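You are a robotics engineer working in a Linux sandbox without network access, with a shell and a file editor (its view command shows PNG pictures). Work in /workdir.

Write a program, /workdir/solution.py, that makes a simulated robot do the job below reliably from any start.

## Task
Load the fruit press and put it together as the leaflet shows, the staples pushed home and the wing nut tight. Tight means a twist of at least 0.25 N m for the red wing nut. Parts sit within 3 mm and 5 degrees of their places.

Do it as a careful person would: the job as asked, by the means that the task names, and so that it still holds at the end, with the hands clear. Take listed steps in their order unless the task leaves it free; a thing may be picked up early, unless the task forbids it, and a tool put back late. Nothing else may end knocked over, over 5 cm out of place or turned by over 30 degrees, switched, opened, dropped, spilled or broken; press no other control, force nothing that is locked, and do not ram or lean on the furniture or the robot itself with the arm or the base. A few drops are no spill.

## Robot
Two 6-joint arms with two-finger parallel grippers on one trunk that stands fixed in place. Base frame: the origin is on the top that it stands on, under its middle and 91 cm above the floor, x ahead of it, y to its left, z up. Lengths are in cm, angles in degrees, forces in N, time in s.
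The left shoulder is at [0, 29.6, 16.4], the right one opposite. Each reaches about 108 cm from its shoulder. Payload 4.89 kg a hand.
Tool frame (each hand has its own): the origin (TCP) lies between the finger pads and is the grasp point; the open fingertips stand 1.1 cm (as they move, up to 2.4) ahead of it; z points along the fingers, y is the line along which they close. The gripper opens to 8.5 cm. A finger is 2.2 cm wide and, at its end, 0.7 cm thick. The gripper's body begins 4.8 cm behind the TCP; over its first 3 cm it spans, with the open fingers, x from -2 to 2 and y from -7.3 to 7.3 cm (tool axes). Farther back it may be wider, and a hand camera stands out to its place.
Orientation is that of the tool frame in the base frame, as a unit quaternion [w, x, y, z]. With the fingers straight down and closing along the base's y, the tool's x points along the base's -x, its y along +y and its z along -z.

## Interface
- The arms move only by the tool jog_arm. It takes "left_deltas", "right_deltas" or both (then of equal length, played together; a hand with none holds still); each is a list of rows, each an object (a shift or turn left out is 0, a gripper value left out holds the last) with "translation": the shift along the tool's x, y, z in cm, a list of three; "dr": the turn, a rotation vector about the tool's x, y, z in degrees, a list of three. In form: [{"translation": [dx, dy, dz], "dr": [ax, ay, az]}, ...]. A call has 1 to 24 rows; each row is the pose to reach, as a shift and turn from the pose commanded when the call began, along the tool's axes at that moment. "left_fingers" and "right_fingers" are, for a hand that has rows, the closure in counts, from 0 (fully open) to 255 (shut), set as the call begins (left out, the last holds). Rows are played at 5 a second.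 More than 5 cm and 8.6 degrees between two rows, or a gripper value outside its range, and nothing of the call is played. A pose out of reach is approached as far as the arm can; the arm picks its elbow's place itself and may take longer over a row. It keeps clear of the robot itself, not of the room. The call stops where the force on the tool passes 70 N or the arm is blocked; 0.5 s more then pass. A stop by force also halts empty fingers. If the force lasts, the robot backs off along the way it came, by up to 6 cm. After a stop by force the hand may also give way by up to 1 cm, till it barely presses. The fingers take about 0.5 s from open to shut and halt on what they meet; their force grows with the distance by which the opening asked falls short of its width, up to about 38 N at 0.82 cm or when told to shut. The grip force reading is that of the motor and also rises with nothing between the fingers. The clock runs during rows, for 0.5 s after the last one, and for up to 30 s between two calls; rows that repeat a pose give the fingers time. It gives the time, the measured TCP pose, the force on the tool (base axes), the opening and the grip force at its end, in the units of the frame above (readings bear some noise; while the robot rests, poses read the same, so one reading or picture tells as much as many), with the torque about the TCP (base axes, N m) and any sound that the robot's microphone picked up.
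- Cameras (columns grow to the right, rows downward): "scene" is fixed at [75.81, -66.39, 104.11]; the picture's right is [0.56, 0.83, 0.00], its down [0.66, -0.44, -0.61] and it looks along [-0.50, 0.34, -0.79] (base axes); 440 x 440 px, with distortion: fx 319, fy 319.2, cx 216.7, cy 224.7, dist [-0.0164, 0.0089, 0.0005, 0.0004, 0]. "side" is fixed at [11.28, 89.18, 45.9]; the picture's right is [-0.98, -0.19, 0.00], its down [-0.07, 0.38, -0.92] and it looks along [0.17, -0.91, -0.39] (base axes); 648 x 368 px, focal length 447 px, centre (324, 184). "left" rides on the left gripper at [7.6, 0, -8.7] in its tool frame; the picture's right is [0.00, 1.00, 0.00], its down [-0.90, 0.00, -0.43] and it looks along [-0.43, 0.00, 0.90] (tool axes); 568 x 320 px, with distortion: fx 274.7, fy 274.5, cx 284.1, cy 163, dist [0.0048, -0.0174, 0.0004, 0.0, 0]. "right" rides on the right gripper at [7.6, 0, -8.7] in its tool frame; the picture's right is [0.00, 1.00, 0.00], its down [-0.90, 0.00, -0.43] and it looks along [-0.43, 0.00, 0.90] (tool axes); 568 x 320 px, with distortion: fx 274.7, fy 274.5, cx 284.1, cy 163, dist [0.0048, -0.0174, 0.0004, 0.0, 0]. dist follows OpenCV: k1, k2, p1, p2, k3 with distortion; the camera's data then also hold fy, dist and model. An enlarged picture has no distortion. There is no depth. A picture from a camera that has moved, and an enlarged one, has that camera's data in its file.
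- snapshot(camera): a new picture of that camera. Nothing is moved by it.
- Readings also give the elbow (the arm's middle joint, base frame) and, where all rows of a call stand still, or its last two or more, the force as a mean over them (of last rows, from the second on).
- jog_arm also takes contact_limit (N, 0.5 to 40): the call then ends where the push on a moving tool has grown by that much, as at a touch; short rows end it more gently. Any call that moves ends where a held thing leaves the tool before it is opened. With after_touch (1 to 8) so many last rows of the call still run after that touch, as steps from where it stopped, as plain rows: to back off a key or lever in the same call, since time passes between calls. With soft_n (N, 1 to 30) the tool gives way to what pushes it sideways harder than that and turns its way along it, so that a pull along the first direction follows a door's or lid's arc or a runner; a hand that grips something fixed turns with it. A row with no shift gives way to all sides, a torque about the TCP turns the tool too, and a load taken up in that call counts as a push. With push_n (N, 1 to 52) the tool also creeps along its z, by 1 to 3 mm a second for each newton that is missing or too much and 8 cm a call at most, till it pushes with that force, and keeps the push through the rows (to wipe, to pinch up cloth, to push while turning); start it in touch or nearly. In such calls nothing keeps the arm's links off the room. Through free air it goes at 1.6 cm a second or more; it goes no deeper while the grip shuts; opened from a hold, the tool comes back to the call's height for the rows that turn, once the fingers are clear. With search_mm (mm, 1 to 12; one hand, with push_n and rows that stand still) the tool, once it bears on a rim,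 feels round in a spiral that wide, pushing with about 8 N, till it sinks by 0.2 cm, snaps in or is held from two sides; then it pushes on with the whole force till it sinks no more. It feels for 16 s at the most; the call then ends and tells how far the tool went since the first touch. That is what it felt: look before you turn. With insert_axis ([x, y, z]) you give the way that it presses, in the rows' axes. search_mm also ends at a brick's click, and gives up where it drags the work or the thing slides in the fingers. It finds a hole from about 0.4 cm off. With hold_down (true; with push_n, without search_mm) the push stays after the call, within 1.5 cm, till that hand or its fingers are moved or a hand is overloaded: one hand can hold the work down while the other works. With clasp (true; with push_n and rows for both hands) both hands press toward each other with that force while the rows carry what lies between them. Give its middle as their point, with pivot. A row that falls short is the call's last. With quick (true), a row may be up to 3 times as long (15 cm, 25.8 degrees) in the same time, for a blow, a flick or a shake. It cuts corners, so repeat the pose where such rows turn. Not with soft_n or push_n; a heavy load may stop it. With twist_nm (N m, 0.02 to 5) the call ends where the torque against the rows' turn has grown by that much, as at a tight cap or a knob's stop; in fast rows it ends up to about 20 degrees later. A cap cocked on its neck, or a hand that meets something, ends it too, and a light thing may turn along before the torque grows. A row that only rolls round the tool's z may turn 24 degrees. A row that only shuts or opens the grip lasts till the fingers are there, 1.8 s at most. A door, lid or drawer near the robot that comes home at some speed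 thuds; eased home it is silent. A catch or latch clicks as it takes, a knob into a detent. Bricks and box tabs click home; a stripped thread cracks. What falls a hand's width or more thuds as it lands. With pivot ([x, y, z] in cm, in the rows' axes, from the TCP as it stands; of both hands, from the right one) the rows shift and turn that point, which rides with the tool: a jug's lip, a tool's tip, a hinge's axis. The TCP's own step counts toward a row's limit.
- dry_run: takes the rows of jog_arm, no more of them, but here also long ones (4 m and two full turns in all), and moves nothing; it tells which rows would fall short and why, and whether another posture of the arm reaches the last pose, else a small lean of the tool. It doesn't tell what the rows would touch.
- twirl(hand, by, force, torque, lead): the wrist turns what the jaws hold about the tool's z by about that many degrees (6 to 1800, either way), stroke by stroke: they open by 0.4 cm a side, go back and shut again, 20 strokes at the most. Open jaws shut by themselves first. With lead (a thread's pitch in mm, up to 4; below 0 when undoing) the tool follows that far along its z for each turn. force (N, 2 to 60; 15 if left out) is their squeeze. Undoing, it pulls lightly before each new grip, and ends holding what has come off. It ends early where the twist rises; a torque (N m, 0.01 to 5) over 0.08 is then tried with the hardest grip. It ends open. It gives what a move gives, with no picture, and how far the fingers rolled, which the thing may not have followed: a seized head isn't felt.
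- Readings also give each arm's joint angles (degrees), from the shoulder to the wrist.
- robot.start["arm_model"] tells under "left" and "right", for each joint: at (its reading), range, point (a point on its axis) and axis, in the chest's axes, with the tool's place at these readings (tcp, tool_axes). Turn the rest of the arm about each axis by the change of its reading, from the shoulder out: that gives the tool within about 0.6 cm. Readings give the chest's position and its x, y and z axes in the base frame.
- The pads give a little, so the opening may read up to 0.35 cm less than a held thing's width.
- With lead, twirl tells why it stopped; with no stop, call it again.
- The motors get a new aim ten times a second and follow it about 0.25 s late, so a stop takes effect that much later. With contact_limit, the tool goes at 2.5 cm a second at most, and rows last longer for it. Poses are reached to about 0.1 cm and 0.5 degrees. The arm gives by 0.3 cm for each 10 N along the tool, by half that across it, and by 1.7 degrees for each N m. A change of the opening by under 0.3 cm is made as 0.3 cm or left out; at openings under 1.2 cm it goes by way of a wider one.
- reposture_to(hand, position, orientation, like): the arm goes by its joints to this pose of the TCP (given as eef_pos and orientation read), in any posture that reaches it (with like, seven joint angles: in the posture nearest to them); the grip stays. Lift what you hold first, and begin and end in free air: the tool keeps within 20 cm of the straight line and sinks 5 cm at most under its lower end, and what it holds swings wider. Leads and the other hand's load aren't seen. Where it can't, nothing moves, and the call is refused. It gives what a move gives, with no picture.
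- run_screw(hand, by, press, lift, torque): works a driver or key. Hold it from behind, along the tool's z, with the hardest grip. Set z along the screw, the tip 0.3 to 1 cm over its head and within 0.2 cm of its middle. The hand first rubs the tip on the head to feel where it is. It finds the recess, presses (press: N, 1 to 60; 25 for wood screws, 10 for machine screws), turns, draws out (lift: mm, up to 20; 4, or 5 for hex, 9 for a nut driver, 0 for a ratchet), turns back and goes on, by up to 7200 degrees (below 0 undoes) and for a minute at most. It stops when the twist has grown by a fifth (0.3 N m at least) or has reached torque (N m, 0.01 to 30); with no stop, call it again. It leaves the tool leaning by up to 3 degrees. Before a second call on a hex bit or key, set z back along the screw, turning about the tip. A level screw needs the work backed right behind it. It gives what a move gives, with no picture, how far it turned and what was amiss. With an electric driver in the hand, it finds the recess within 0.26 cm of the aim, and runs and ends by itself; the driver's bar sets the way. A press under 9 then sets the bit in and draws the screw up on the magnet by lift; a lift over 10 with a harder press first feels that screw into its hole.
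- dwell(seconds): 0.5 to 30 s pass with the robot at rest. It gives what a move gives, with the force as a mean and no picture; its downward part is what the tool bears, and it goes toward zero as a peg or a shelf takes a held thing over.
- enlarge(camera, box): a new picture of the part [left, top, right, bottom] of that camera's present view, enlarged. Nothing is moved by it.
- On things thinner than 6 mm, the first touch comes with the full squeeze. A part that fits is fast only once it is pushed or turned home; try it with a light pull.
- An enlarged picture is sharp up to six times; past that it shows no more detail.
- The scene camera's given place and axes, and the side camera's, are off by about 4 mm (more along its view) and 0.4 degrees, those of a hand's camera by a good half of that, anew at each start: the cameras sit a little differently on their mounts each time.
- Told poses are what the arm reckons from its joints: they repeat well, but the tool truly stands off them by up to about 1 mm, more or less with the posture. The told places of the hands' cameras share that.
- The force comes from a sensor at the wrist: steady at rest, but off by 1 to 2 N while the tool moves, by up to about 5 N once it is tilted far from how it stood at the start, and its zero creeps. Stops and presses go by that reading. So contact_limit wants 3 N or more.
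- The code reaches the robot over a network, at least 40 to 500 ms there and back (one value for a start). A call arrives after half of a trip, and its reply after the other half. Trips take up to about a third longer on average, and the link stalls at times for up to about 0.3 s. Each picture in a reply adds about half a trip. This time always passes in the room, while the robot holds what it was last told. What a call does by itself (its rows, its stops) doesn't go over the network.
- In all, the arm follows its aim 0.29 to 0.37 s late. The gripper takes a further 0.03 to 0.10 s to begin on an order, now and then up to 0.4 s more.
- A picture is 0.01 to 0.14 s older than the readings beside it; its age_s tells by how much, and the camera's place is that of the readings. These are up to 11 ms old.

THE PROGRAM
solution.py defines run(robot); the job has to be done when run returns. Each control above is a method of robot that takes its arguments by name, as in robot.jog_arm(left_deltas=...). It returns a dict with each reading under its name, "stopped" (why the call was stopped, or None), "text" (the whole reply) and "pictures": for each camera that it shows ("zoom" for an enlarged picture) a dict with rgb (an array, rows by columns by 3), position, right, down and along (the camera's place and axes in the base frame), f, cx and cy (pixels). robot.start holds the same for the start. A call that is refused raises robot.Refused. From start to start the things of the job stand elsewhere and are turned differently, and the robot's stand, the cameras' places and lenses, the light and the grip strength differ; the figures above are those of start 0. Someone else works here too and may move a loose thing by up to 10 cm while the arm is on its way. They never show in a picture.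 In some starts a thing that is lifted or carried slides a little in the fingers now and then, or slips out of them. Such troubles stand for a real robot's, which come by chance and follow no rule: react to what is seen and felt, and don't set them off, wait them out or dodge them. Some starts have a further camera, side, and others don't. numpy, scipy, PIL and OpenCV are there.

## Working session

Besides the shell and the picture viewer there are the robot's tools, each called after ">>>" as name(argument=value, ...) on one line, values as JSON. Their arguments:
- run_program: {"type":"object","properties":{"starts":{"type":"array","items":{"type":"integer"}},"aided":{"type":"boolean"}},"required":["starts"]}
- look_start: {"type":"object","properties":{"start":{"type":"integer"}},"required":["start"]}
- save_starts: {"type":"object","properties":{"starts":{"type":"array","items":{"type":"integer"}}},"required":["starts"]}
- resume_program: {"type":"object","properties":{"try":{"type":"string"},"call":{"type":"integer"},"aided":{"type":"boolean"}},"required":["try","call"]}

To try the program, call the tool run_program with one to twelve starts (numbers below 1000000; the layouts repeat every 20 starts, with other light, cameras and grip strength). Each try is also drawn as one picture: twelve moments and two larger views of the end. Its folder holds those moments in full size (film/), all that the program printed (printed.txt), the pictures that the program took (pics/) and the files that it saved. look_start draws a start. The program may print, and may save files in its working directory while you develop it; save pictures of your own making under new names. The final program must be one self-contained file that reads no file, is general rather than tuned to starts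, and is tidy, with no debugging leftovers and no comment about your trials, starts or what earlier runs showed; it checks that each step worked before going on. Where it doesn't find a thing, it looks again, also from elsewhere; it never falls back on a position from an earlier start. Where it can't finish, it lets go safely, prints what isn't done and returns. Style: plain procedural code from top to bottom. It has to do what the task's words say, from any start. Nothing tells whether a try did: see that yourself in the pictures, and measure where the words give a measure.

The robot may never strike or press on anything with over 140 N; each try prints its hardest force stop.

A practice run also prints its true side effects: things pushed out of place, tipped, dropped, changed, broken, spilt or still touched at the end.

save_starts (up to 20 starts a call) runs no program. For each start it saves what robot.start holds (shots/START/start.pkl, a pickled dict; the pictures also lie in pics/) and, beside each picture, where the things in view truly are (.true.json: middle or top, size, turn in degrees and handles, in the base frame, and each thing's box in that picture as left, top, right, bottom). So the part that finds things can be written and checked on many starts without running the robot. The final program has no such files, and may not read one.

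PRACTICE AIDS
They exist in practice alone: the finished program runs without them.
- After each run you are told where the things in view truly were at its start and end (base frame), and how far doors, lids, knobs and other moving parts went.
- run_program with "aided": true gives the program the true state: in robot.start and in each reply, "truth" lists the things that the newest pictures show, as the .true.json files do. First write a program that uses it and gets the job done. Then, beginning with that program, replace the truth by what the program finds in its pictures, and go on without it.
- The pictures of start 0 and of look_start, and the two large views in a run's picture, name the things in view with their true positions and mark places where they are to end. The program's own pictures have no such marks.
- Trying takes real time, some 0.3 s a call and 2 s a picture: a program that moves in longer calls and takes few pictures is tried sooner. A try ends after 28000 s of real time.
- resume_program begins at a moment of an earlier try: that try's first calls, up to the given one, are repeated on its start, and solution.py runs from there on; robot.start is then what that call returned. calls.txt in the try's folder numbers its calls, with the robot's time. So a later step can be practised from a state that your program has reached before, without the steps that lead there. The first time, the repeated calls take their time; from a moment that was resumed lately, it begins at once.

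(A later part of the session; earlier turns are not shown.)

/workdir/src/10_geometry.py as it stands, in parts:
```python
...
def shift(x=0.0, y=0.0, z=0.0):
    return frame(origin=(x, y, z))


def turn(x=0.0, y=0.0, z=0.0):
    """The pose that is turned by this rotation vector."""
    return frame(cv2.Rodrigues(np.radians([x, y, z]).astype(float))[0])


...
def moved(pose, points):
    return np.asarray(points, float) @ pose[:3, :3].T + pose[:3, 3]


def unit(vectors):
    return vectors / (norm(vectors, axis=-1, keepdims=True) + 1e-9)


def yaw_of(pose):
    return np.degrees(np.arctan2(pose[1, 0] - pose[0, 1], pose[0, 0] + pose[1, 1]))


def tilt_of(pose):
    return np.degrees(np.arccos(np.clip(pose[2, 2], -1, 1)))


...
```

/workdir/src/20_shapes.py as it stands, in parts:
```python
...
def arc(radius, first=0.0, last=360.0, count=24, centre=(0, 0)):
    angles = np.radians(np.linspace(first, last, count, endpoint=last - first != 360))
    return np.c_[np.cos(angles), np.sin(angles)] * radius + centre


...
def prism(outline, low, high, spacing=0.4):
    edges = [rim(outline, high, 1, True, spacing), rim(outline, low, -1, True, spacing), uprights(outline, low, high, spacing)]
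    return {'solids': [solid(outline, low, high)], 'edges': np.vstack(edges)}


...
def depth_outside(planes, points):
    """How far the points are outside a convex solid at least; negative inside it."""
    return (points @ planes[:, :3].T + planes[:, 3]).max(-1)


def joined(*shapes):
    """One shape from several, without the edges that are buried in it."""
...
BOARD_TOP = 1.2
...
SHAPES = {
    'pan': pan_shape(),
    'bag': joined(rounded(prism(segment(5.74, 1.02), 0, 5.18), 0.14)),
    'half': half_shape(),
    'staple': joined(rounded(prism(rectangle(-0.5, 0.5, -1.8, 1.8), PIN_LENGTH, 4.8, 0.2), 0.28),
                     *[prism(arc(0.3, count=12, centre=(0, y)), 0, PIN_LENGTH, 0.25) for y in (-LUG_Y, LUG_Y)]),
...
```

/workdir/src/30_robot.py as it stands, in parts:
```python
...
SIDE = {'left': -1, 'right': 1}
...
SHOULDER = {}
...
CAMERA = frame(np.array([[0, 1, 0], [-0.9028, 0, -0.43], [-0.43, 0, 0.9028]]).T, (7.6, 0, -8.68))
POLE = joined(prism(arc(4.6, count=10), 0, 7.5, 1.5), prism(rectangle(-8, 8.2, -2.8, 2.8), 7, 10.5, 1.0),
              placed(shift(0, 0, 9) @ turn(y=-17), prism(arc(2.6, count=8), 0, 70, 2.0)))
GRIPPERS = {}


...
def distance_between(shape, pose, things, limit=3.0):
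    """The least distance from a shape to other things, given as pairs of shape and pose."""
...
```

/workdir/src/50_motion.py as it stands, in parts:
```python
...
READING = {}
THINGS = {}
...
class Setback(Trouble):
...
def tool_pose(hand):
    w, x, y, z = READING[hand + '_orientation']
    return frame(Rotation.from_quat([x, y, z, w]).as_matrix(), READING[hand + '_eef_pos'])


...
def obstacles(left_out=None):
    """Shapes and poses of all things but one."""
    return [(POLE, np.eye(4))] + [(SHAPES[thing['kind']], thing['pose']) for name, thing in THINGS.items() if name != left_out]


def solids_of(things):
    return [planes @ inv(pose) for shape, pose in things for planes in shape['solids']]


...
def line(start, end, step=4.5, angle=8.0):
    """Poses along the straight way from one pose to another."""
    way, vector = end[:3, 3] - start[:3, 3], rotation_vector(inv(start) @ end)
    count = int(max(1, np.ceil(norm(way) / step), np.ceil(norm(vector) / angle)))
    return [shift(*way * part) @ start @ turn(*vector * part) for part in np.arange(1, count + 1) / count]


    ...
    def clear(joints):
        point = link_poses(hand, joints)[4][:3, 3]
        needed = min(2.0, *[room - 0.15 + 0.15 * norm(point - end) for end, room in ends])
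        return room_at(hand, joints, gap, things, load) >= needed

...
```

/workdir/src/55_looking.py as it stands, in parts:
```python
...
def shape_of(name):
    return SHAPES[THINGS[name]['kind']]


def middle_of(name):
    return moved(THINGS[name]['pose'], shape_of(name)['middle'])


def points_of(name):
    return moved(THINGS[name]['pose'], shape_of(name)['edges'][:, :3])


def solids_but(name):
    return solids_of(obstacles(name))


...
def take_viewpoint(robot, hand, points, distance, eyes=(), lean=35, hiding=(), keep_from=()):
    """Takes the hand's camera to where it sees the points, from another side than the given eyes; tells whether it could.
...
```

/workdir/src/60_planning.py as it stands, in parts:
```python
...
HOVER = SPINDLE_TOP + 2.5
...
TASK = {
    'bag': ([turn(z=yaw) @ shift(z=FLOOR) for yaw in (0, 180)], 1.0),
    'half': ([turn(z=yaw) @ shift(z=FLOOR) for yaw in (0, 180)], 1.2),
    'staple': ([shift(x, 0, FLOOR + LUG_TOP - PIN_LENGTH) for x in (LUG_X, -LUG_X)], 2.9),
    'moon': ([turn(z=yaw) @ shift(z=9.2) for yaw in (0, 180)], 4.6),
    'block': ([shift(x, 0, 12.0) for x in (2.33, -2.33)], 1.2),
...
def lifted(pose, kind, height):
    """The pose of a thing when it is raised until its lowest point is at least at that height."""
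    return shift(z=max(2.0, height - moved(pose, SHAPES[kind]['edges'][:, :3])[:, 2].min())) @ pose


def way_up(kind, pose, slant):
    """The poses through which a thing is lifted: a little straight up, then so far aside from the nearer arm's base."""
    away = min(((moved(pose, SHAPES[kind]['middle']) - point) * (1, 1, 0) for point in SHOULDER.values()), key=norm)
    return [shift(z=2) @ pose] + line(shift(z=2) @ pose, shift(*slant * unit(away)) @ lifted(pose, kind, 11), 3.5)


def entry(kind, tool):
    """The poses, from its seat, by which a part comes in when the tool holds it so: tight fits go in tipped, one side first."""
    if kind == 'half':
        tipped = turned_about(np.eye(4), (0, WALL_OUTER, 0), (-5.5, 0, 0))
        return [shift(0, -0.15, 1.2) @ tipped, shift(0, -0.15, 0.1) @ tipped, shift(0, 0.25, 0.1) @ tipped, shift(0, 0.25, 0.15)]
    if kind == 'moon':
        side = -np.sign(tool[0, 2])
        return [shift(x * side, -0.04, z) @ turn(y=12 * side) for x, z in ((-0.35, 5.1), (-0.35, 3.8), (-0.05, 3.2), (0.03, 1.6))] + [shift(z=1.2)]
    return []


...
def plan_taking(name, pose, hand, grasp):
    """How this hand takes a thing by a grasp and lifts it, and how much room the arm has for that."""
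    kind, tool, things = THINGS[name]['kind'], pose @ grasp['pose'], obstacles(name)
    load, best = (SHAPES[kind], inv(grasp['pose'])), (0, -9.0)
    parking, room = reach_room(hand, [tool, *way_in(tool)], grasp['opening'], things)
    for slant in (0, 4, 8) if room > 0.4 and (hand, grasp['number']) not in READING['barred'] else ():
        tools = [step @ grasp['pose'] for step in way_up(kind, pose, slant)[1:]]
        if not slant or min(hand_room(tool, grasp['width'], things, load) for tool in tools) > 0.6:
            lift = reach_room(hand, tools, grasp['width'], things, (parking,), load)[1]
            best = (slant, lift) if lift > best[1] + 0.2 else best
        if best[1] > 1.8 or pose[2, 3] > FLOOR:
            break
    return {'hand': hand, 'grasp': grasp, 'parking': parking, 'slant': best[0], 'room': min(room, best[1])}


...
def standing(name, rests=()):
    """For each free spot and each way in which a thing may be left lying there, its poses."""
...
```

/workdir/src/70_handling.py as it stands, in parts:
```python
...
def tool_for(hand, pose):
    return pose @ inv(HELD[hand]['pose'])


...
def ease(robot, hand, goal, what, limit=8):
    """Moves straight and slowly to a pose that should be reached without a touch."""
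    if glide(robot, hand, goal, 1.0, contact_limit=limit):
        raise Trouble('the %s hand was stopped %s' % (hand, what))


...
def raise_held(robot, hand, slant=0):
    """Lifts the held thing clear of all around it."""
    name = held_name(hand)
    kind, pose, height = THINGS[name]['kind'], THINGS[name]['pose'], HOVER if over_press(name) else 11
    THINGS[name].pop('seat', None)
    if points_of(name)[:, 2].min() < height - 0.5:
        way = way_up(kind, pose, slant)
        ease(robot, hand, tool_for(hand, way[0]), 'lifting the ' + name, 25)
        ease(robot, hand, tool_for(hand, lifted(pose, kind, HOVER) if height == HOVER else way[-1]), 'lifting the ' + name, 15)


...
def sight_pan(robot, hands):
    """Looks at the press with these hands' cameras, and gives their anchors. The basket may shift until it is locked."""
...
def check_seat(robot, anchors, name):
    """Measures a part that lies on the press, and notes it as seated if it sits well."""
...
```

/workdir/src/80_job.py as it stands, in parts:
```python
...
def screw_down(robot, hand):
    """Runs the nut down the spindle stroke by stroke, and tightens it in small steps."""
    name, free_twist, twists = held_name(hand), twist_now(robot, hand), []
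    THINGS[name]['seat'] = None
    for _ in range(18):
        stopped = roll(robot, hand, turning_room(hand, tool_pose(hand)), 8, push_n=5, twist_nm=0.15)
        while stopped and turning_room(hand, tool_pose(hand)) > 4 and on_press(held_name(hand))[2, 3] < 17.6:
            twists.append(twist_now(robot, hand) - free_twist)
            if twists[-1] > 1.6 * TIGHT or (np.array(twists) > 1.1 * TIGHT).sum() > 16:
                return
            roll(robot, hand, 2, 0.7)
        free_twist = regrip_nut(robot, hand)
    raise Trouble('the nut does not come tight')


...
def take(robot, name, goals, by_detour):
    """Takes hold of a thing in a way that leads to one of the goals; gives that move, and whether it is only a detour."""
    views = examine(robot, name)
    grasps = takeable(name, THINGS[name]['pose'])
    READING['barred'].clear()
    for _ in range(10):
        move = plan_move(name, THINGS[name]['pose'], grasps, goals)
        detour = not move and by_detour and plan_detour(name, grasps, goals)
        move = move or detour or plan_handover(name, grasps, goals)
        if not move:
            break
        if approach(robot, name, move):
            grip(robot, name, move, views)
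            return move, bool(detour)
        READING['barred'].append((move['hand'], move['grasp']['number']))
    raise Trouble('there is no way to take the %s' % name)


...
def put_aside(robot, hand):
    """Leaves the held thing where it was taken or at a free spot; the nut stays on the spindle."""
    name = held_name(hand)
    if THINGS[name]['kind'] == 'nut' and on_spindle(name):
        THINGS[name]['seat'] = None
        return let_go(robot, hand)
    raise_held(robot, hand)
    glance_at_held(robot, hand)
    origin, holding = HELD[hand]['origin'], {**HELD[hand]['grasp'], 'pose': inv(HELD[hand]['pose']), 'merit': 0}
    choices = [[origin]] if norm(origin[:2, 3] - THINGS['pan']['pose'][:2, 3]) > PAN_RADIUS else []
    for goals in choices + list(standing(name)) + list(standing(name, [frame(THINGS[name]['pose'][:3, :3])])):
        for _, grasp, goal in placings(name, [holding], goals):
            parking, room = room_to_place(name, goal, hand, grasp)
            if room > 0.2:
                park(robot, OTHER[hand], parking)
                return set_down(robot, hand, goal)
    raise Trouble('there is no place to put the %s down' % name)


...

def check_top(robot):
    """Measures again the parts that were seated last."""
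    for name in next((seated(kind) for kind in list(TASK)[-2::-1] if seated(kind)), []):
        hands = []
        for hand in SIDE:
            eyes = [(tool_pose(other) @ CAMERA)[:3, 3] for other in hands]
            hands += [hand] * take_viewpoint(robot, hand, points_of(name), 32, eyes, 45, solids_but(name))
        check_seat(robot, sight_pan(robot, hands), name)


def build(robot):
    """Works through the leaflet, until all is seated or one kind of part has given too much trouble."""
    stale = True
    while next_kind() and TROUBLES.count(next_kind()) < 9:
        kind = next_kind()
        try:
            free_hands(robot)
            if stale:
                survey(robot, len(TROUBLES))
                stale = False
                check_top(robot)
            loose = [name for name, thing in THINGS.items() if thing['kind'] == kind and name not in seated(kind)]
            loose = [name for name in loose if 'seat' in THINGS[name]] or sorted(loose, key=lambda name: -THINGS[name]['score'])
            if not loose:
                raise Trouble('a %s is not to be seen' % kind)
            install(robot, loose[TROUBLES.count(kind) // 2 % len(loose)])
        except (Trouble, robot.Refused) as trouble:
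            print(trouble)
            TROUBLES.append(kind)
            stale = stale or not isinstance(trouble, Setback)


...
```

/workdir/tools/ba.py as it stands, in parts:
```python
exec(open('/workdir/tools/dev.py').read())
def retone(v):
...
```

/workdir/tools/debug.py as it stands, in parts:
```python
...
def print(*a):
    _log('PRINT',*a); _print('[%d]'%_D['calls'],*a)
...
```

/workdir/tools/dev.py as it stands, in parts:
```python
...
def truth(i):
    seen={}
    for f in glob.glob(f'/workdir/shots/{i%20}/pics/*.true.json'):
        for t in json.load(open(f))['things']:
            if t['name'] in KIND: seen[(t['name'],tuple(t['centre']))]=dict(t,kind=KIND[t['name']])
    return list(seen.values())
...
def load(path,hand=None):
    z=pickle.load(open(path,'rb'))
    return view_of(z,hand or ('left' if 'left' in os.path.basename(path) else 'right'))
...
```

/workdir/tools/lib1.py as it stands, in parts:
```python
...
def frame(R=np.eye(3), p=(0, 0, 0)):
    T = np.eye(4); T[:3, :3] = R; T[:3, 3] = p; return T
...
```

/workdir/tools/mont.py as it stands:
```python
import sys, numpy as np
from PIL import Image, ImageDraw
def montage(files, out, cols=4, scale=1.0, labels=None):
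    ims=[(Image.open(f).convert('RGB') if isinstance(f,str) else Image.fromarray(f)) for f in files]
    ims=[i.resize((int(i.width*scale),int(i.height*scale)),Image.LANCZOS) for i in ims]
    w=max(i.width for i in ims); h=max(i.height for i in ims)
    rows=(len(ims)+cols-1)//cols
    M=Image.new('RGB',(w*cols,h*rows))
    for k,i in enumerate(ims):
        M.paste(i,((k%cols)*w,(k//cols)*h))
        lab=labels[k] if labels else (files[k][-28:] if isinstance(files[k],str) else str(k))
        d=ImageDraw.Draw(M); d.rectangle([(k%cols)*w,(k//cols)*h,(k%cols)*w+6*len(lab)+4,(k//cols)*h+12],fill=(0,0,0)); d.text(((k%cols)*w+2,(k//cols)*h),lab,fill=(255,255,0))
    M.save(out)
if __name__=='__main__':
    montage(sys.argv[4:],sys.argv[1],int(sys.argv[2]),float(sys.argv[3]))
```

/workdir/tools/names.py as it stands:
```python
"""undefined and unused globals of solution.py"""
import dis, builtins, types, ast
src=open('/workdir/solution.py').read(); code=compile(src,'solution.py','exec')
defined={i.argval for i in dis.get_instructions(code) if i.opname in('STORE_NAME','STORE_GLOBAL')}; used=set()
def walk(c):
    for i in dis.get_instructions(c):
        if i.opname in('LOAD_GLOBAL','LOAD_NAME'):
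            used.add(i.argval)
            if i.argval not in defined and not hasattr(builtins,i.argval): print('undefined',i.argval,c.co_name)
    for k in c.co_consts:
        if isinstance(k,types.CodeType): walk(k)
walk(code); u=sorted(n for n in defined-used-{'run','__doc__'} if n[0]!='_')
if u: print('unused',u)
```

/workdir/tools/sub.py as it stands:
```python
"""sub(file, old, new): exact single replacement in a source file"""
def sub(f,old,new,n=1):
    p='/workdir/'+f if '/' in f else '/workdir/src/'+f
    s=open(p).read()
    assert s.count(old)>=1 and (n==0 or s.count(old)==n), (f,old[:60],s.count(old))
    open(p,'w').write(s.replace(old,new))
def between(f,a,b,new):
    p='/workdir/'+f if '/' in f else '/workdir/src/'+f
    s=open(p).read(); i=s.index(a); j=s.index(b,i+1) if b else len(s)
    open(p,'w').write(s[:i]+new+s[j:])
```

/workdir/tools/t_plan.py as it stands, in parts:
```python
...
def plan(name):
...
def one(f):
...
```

View /workdir/v/a.png

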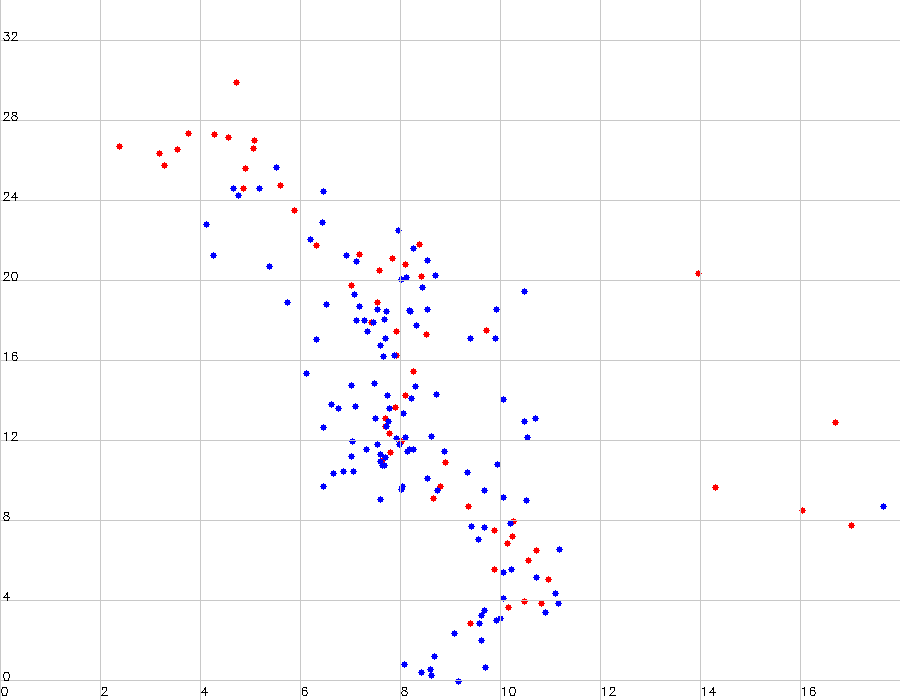

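```bash
cd /workdir; cat > /tmp/e.py <<'E'
exec(open('/workdir/tools/sub.py').read())
sub('30_robot.py','''GRIPPERS = {}
''','''COLLAR_RADIUS = 10.0
COLLAR = joined(prism(arc(COLLAR_RADIUS, count=20), 3.3, 6.3, 1.0))
GRIPPERS = {}
''')
sub('50_motion.py','''    """Shapes and poses of all things but one."""
    return [(POLE, np.eye(4))] + [(SHAPES[thing['kind']], thing['pose']) for name, thing in THINGS.items() if name != left_out]
''','''    """Shapes and poses of the robot's pole, the collars round its arms' feet, and all things but one."""
    fixed = [(POLE, np.eye(4))] + [(COLLAR, shift(*point[:2])) for point in SHOULDER.values()]
    return fixed + [(SHAPES[thing['kind']], thing['pose']) for name, thing in THINGS.items() if name != left_out]
''')
sub('55_looking.py','''    return solids_of(obstacles(name))
''','''    """The solids that may hide a thing."""
    return solids_of([(shape, pose) for shape, pose in obstacles(name) if shape is not COLLAR])
''')
between('60_planning.py','def way_up','def entry','''def way_up(kind, pose, slant):
    """The poses through which a thing is lifted: out from under an arm's collar, a little straight up, then up and so far aside from that arm."""
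    offsets = np.vstack([(moved(pose, SHAPES[kind]['edges'][:, :3]) - point) * (1, 1, 0) for point in SHOULDER.values()])
    away = offsets[norm(offsets, axis=1).argmin()]
    out = max(COLLAR_RADIUS + 0.8 - norm(away), 0)
    free = shift(*out * unit(away) + (0, 0, 0.2 + 0.4 * out)) @ pose
    return [free, shift(z=2) @ free] + line(shift(z=2) @ free, shift(*slant * unit(away)) @ lifted(free, kind, 11), 3.5)


''')
sub('60_planning.py',"way_up(kind, pose, slant)[1:]]","way_up(kind, pose, slant)[2:]]")
sub('70_handling.py','''        ease(robot, hand, tool_for(hand, way[0]), 'lifting the ' + name, 25)
        ease(robot, hand, tool_for(hand, lifted(pose, kind, HOVER) if height == HOVER else way[-1]), 'lifting the ' + name, 15)
''','''        for step, limit in ((way[0], 25), (way[1], 25), (lifted(pose, kind, HOVER) if height == HOVER else way[-1], 15)):
            ease(robot, hand, tool_for(hand, step), 'lifting the ' + name, limit)
''')
sub('80_job.py','for _ in range(10):\n        move = plan_move','for _ in range(24):\n        move = plan_move')
sub('80_job.py','''    THINGS[name]['seat'] = None
    check_seat(robot, sight_pan(robot, hands), name)
    READING['tried'].clear()
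''','''    THINGS[name]['seat'] = None
    try:
        check_seat(robot, sight_pan(robot, hands), name)
    except Setback:
        check_afresh(robot, name)
    READING['tried'].clear()
''')
between('80_job.py','def check_top','def build','''def check_top(robot):
    """Measures again the parts that were seated last."""
    for name in next((seated(kind) for kind in list(TASK)[-2::-1] if seated(kind)), []):
        check_afresh(robot, name)


''')
open('/workdir/src/70_handling.py','a').write('''

def check_afresh(robot, name):
    """Like check_seat, from viewpoints that are chosen for it."""
    hands = []
    for hand in SIDE:
        eyes = [(tool_pose(other) @ CAMERA)[:3, 3] for other in hands]
        hands += [hand] * take_viewpoint(robot, hand, points_of(name), 32, eyes, 45, solids_but(name))
    check_seat(robot, sight_pan(robot, hands), name)
''')
sub('80_job.py','''    for goals in choices + list(standing(name)) + list(standing(name, [frame(THINGS[name]['pose'][:3, :3])])):
''','''    choices += [*standing(name), *standing(name, [frame(THINGS[name]['pose'][:3, :3])])]
    for goals in [[shift(z=rise) @ goal for goal in goals] for rise in (0, 1.5, 4) for goals in choices]:
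''')
E
python3 /tmp/e.py; tools/mk.sh -; time python3 tools/t_plan.py x 013_start45 013_start49 016_start40 016_start44 016_start70 016_start46
```

```text
013_start45 31s bag 1  l room 1.5 slant 4 1s | staple 1  r room 2.1 slant 4 1s | staple 2  l room 1.6 slant 4 1s | moon 2  r room 1.9 slant 4 1s
013_start49 28s moon 2  r room 2.1 slant 8 2s
016_start40 38s moon 1 DETOUR(l room 3.0 slant 0) 10s
016_start44 34s block 1 HANDOVER 7s
016_start46 29s staple 2  l room 1.9 slant 4 1s | moon 2  l room 1.7 slant 0 1s
016_start70 36s block 1 HANDOVER 8s
real	2m54.696s
user	5m31.735s
sys	0m0.878s
```

```bash
cd /workdir; cat > /tmp/t1.py <<'E'
exec(open('/workdir/tools/dev.py').read())
im=np.full((760,1300,3),255,np.uint8)
col={'pan':(0,140,0),'half':(0,120,255),'staple':(0,0,255),'bag':(150,150,0),'moon':(255,0,255),'block':(30,30,90),'plate':(255,0,0),'washer':(0,200,200),'nut':(0,0,0),'leaflet':(128,128,128)}
def px(x,y): return int(650-y*10),int(740-x*10)
for s in (1,-1): cv2.circle(im,px(6,42*s),100,(0,0,0))
til={}
for i in range(20):
    for t in truth(i):
        c=t['centre']; cv2.circle(im,px(*c[:2]),5 if t['tilt']<3 else 8,col[t['kind']],-1 if t['tilt']<3 else 2)
        if t['tilt']>=3: til.setdefault(t['kind'],[]).append(int(t['tilt']))
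for k,(n,c) in enumerate(col.items()): cv2.putText(im,n,(10,20+18*k),0,0.6,c,2)
for x in range(0,80,10): cv2.putText(im,str(x),(1270,px(x,0)[1]),0,0.4,(0,0,0))
for y in range(-60,61,10): cv2.putText(im,str(y),(px(0,y)[0],755),0,0.4,(0,0,0))
cv2.imwrite('v/a.png',im); print(til)
E
python3 /tmp/t1.py; ls /tmp/stock_* | sed 's/.*start//; s/.pkl//' | awk '{print $1%20}' | sort -n | uniq | tr '\n' ' '
```

```text
{'moon': [8, 8, 15, 21, 9], 'block': [17, 10, 12, 90, 10, 11, 90, 18, 12, 10], 'plate': [11, 17, 14, 8, 12, 10, 10, 14, 10, 12, 9], 'half': [16, 7, 11, 9, 33, 7, 90, 90, 7, 8], 'bag': [8, 31, 9, 12, 8]}
0 1 2 3 4 5 6 7 8 9 10 11 12 13 15 16 17 18 19 
```

View /workdir/v/a.png

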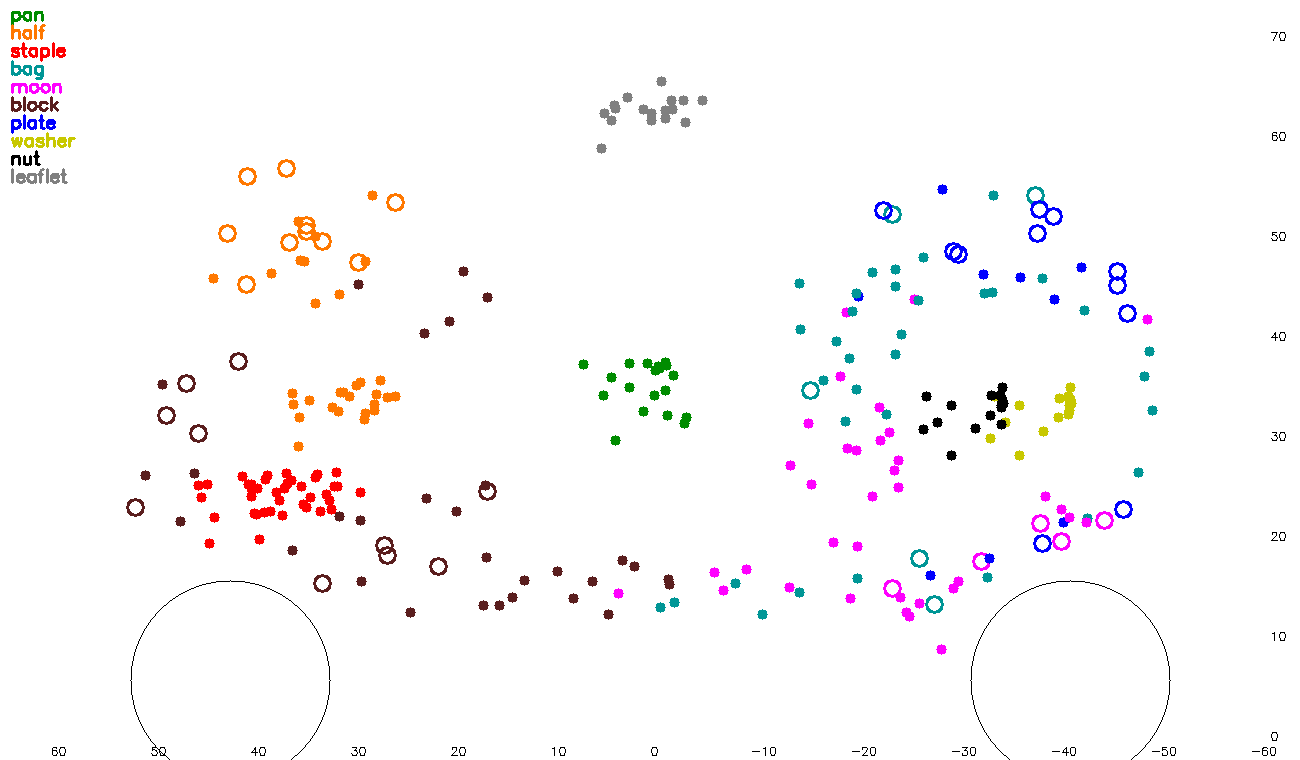

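```bash
cd /workdir; cat > tools/t_cover.py <<'E'
"""t_cover.py first count [kinds]: plans for parts put at random places"""
exec(open('/workdir/tools/t_plan.py').read().split("def one(f):\n    stock")[0])
ALL=[t for i in range(20) for t in truth(i)]
STOCKS=sorted(glob.glob('/tmp/stock_*'))
def scene(seed,kinds):
    dice=np.random.default_rng(seed)
    T=pickle.load(open(STOCKS[dice.integers(len(STOCKS))],'rb')); THINGS.clear(); THINGS.update(T); READING.update(tried=[],barred=[],time=0)
    K=kinds[seed%len(kinds)]; pan=THINGS['pan']['pose']
    for kind in TASK:
        names=[n for n in THINGS if THINGS[n]['kind']==kind]
        if kind==K: break
        for i,n in enumerate(names): THINGS[n].update(pose=pan@TASK[kind][0][i],seat=i)
    name=names[0]; shape=SHAPES[K]; P=[t['centre'] for t in ALL if t['kind']==K]
    if len(names)>1 and dice.random()<0.5: THINGS[names[1]].update(pose=pan@TASK[K][0][0],seat=0)
    boards=[(SHAPES['board'],t['pose']) for t in THINGS.values() if t['kind']=='board']
    while True:
        c=np.array(P[dice.integers(len(P))][:2])+dice.normal(size=2)*(3 if K not in('nut',) else 6)
        rest=turn(x=-90) if K=='half' and dice.random()<0.2 else turn(y=90) if K=='block' and dice.random()<0.15 else turn()
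        yaw=dice.uniform(0,360); best=None
        if min(norm(c-s[:2]) for s in SHOULDER.values())<13.5 or c[0]<8: continue
        for lean in [(0,0)]+[xy for a in (8,16,24) for xy in arc(a,count=8)]:
            p=shift(*c)@turn(*lean)@turn(z=yaw)@rest@shift(*-shape['middle']); pts=moved(p,shape['edges'][:,:3])
            floor=np.zeros(len(pts))
            for s,b in boards: floor[depth_outside(s['solids'][0][:-2],moved(inv(b),pts))<0]=BOARD_TOP
            p=shift(z=(floor-pts[:,2]).max())@p; z=moved(p,shape['middle'])[2]
            if not best or z<best[0]-0.02: best=z,p
        pose=best[1]; others=[(shape_of(n),t['pose']) for n,t in THINGS.items() if n!=name and t['kind']!='board']+[(POLE,np.eye(4))]
        gap=distance_between(shape,pose,others,9); pts=moved(pose,shape['edges'][:,:3])
        if gap>1.0 and distance_between(shape,pose,[(COLLAR,shift(*s[:2])) for s in SHOULDER.values()])>0 and min(norm(pts[:,:2]-s[:2],axis=1).min() for s in SHOULDER.values())>7.7: break
    THINGS[name]['pose']=pose
    return name,gap
def one(a):
    name,gap=scene(*a); how,seat,goal,dt,move=plan(name); p=THINGS[name]['pose']
    return how.split('(')[0],'%d %s %s yaw %.0f tilt %.0f gap %.1f %s %s %.0fs'%(a[0],name,middle_of(name),yaw_of(p),tilt_of(p),gap,how,'room %.1f'%move.get('room',9) if move else '',dt),move and move.get('room',9)
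if __name__=='__main__':
    import collections
    kinds=sys.argv[3:] or ['bag','moon','block','half','plate','moon','block','bag','nut']; C=collections.Counter()
    seeds=[int(x) for x in sys.argv[1].split(',')] if ',' in sys.argv[1] else range(int(sys.argv[1]),int(sys.argv[1])+int(sys.argv[2]))
    with Pool(2) as p:
        for how,text,room in p.imap(one,[(s,kinds) for s in seeds]):
            C[text.split()[1],how]+=1
            if how=='NONE' or room<1.0 or ',' in sys.argv[1]: print(text,flush=True)
    print(sorted(C.items()))
E
timeout 570 python3 tools/t_cover.py 0 180
```

```text
104 moon 1 [ 22.53 -39.53   2.58] yaw 135 tilt 0 gap 1.9  room 0.5 3s
[(('bag', ''), 40), (('block', ''), 34), (('block', 'HANDOVER'), 6), (('half', ''), 19), (('half', 'DETOUR'), 1), (('moon', ''), 40), (('nut', ''), 17), (('nut', 'DETOUR'), 3), (('plate', ''), 20)]
```

```bash
cd /workdir; python3 - <<'E'
exec(open('/workdir/tools/sub.py').read())
sub('tools/t_cover.py',"<13.5 or c[0]<8: continue","<13.5 or c[0]<8: continue\n        if seed>=1000 and min(norm(c-s[:2]) for s in SHOULDER.values())>18.5: continue")
E
timeout 575 python3 tools/t_cover.py 1000 110 moon bag plate block moon
```

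```text
1010 moon 1 [ 22.44 -44.35   2.25] yaw -46 tilt 16 gap 5.5  room 0.9 2s
1016 bag 1 [ 19.8  -43.67   3.4 ] yaw 67 tilt 8 gap 1.8  room 0.5 0s
1021 bag 1 [ 20.78 -47.53   3.34] yaw -141 tilt 16 gap 5.9  room 0.8 1s
1036 bag 1 [ 21.42 -41.76   3.57] yaw 123 tilt 8 gap 4.3 NONE(72 grasps)  5s
1040 moon 1 [ 19.22 -37.5    2.34] yaw 143 tilt 8 gap 1.9  room 0.5 2s
1101 bag 1 [ 21.61 -42.24   3.5 ] yaw -52 tilt 8 gap 4.4 NONE(78 grasps)  6s
[(('bag', ''), 19), (('bag', 'DETOUR'), 1), (('bag', 'NONE'), 2), (('block', ''), 22), (('moon', ''), 41), (('moon', 'DETOUR'), 3), (('plate', ''), 22)]
```

```bash
cd /workdir; ls; wc -l src/*; cat tools/mk.sh; cat tools/build.py; ls runs | tail -5
```

```text
__pycache__
log.txt
pics
runs
shots
solution.py
src
start0
tools
v
    56 src/10_geometry.py
   166 src/20_shapes.py
   126 src/30_robot.py
   166 src/40_vision.py
   124 src/45_finding.py
   229 src/50_motion.py
   301 src/55_looking.py
   308 src/60_planning.py
   361 src/70_handling.py
   211 src/80_job.py
  2048 total
#!/bin/bash
# mk.sh [state.pkl] [extra.py]: debug build
cd /workdir
if [ -n "$1" ] && [ "$1" != "-" ]; then echo "RESUME='/workdir/$1'" > /tmp/res.py; else echo "RESUME=None" > /tmp/res.py; fi
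python3 tools/build.py tools/debug.py /tmp/res.py $2 && python3 tools/names.py
"""build.py [extra files...]: concatenates src/NN_*.py and the extras into solution.py"""
import glob, sys
open('/workdir/solution.py','w').write(''.join(open(f).read() for f in sorted(glob.glob('/workdir/src/[0-9]*.py'))+sys.argv[1:]).rstrip()+'\n')
016_start59
016_start70
017_start44
018_start44
019_start44
```

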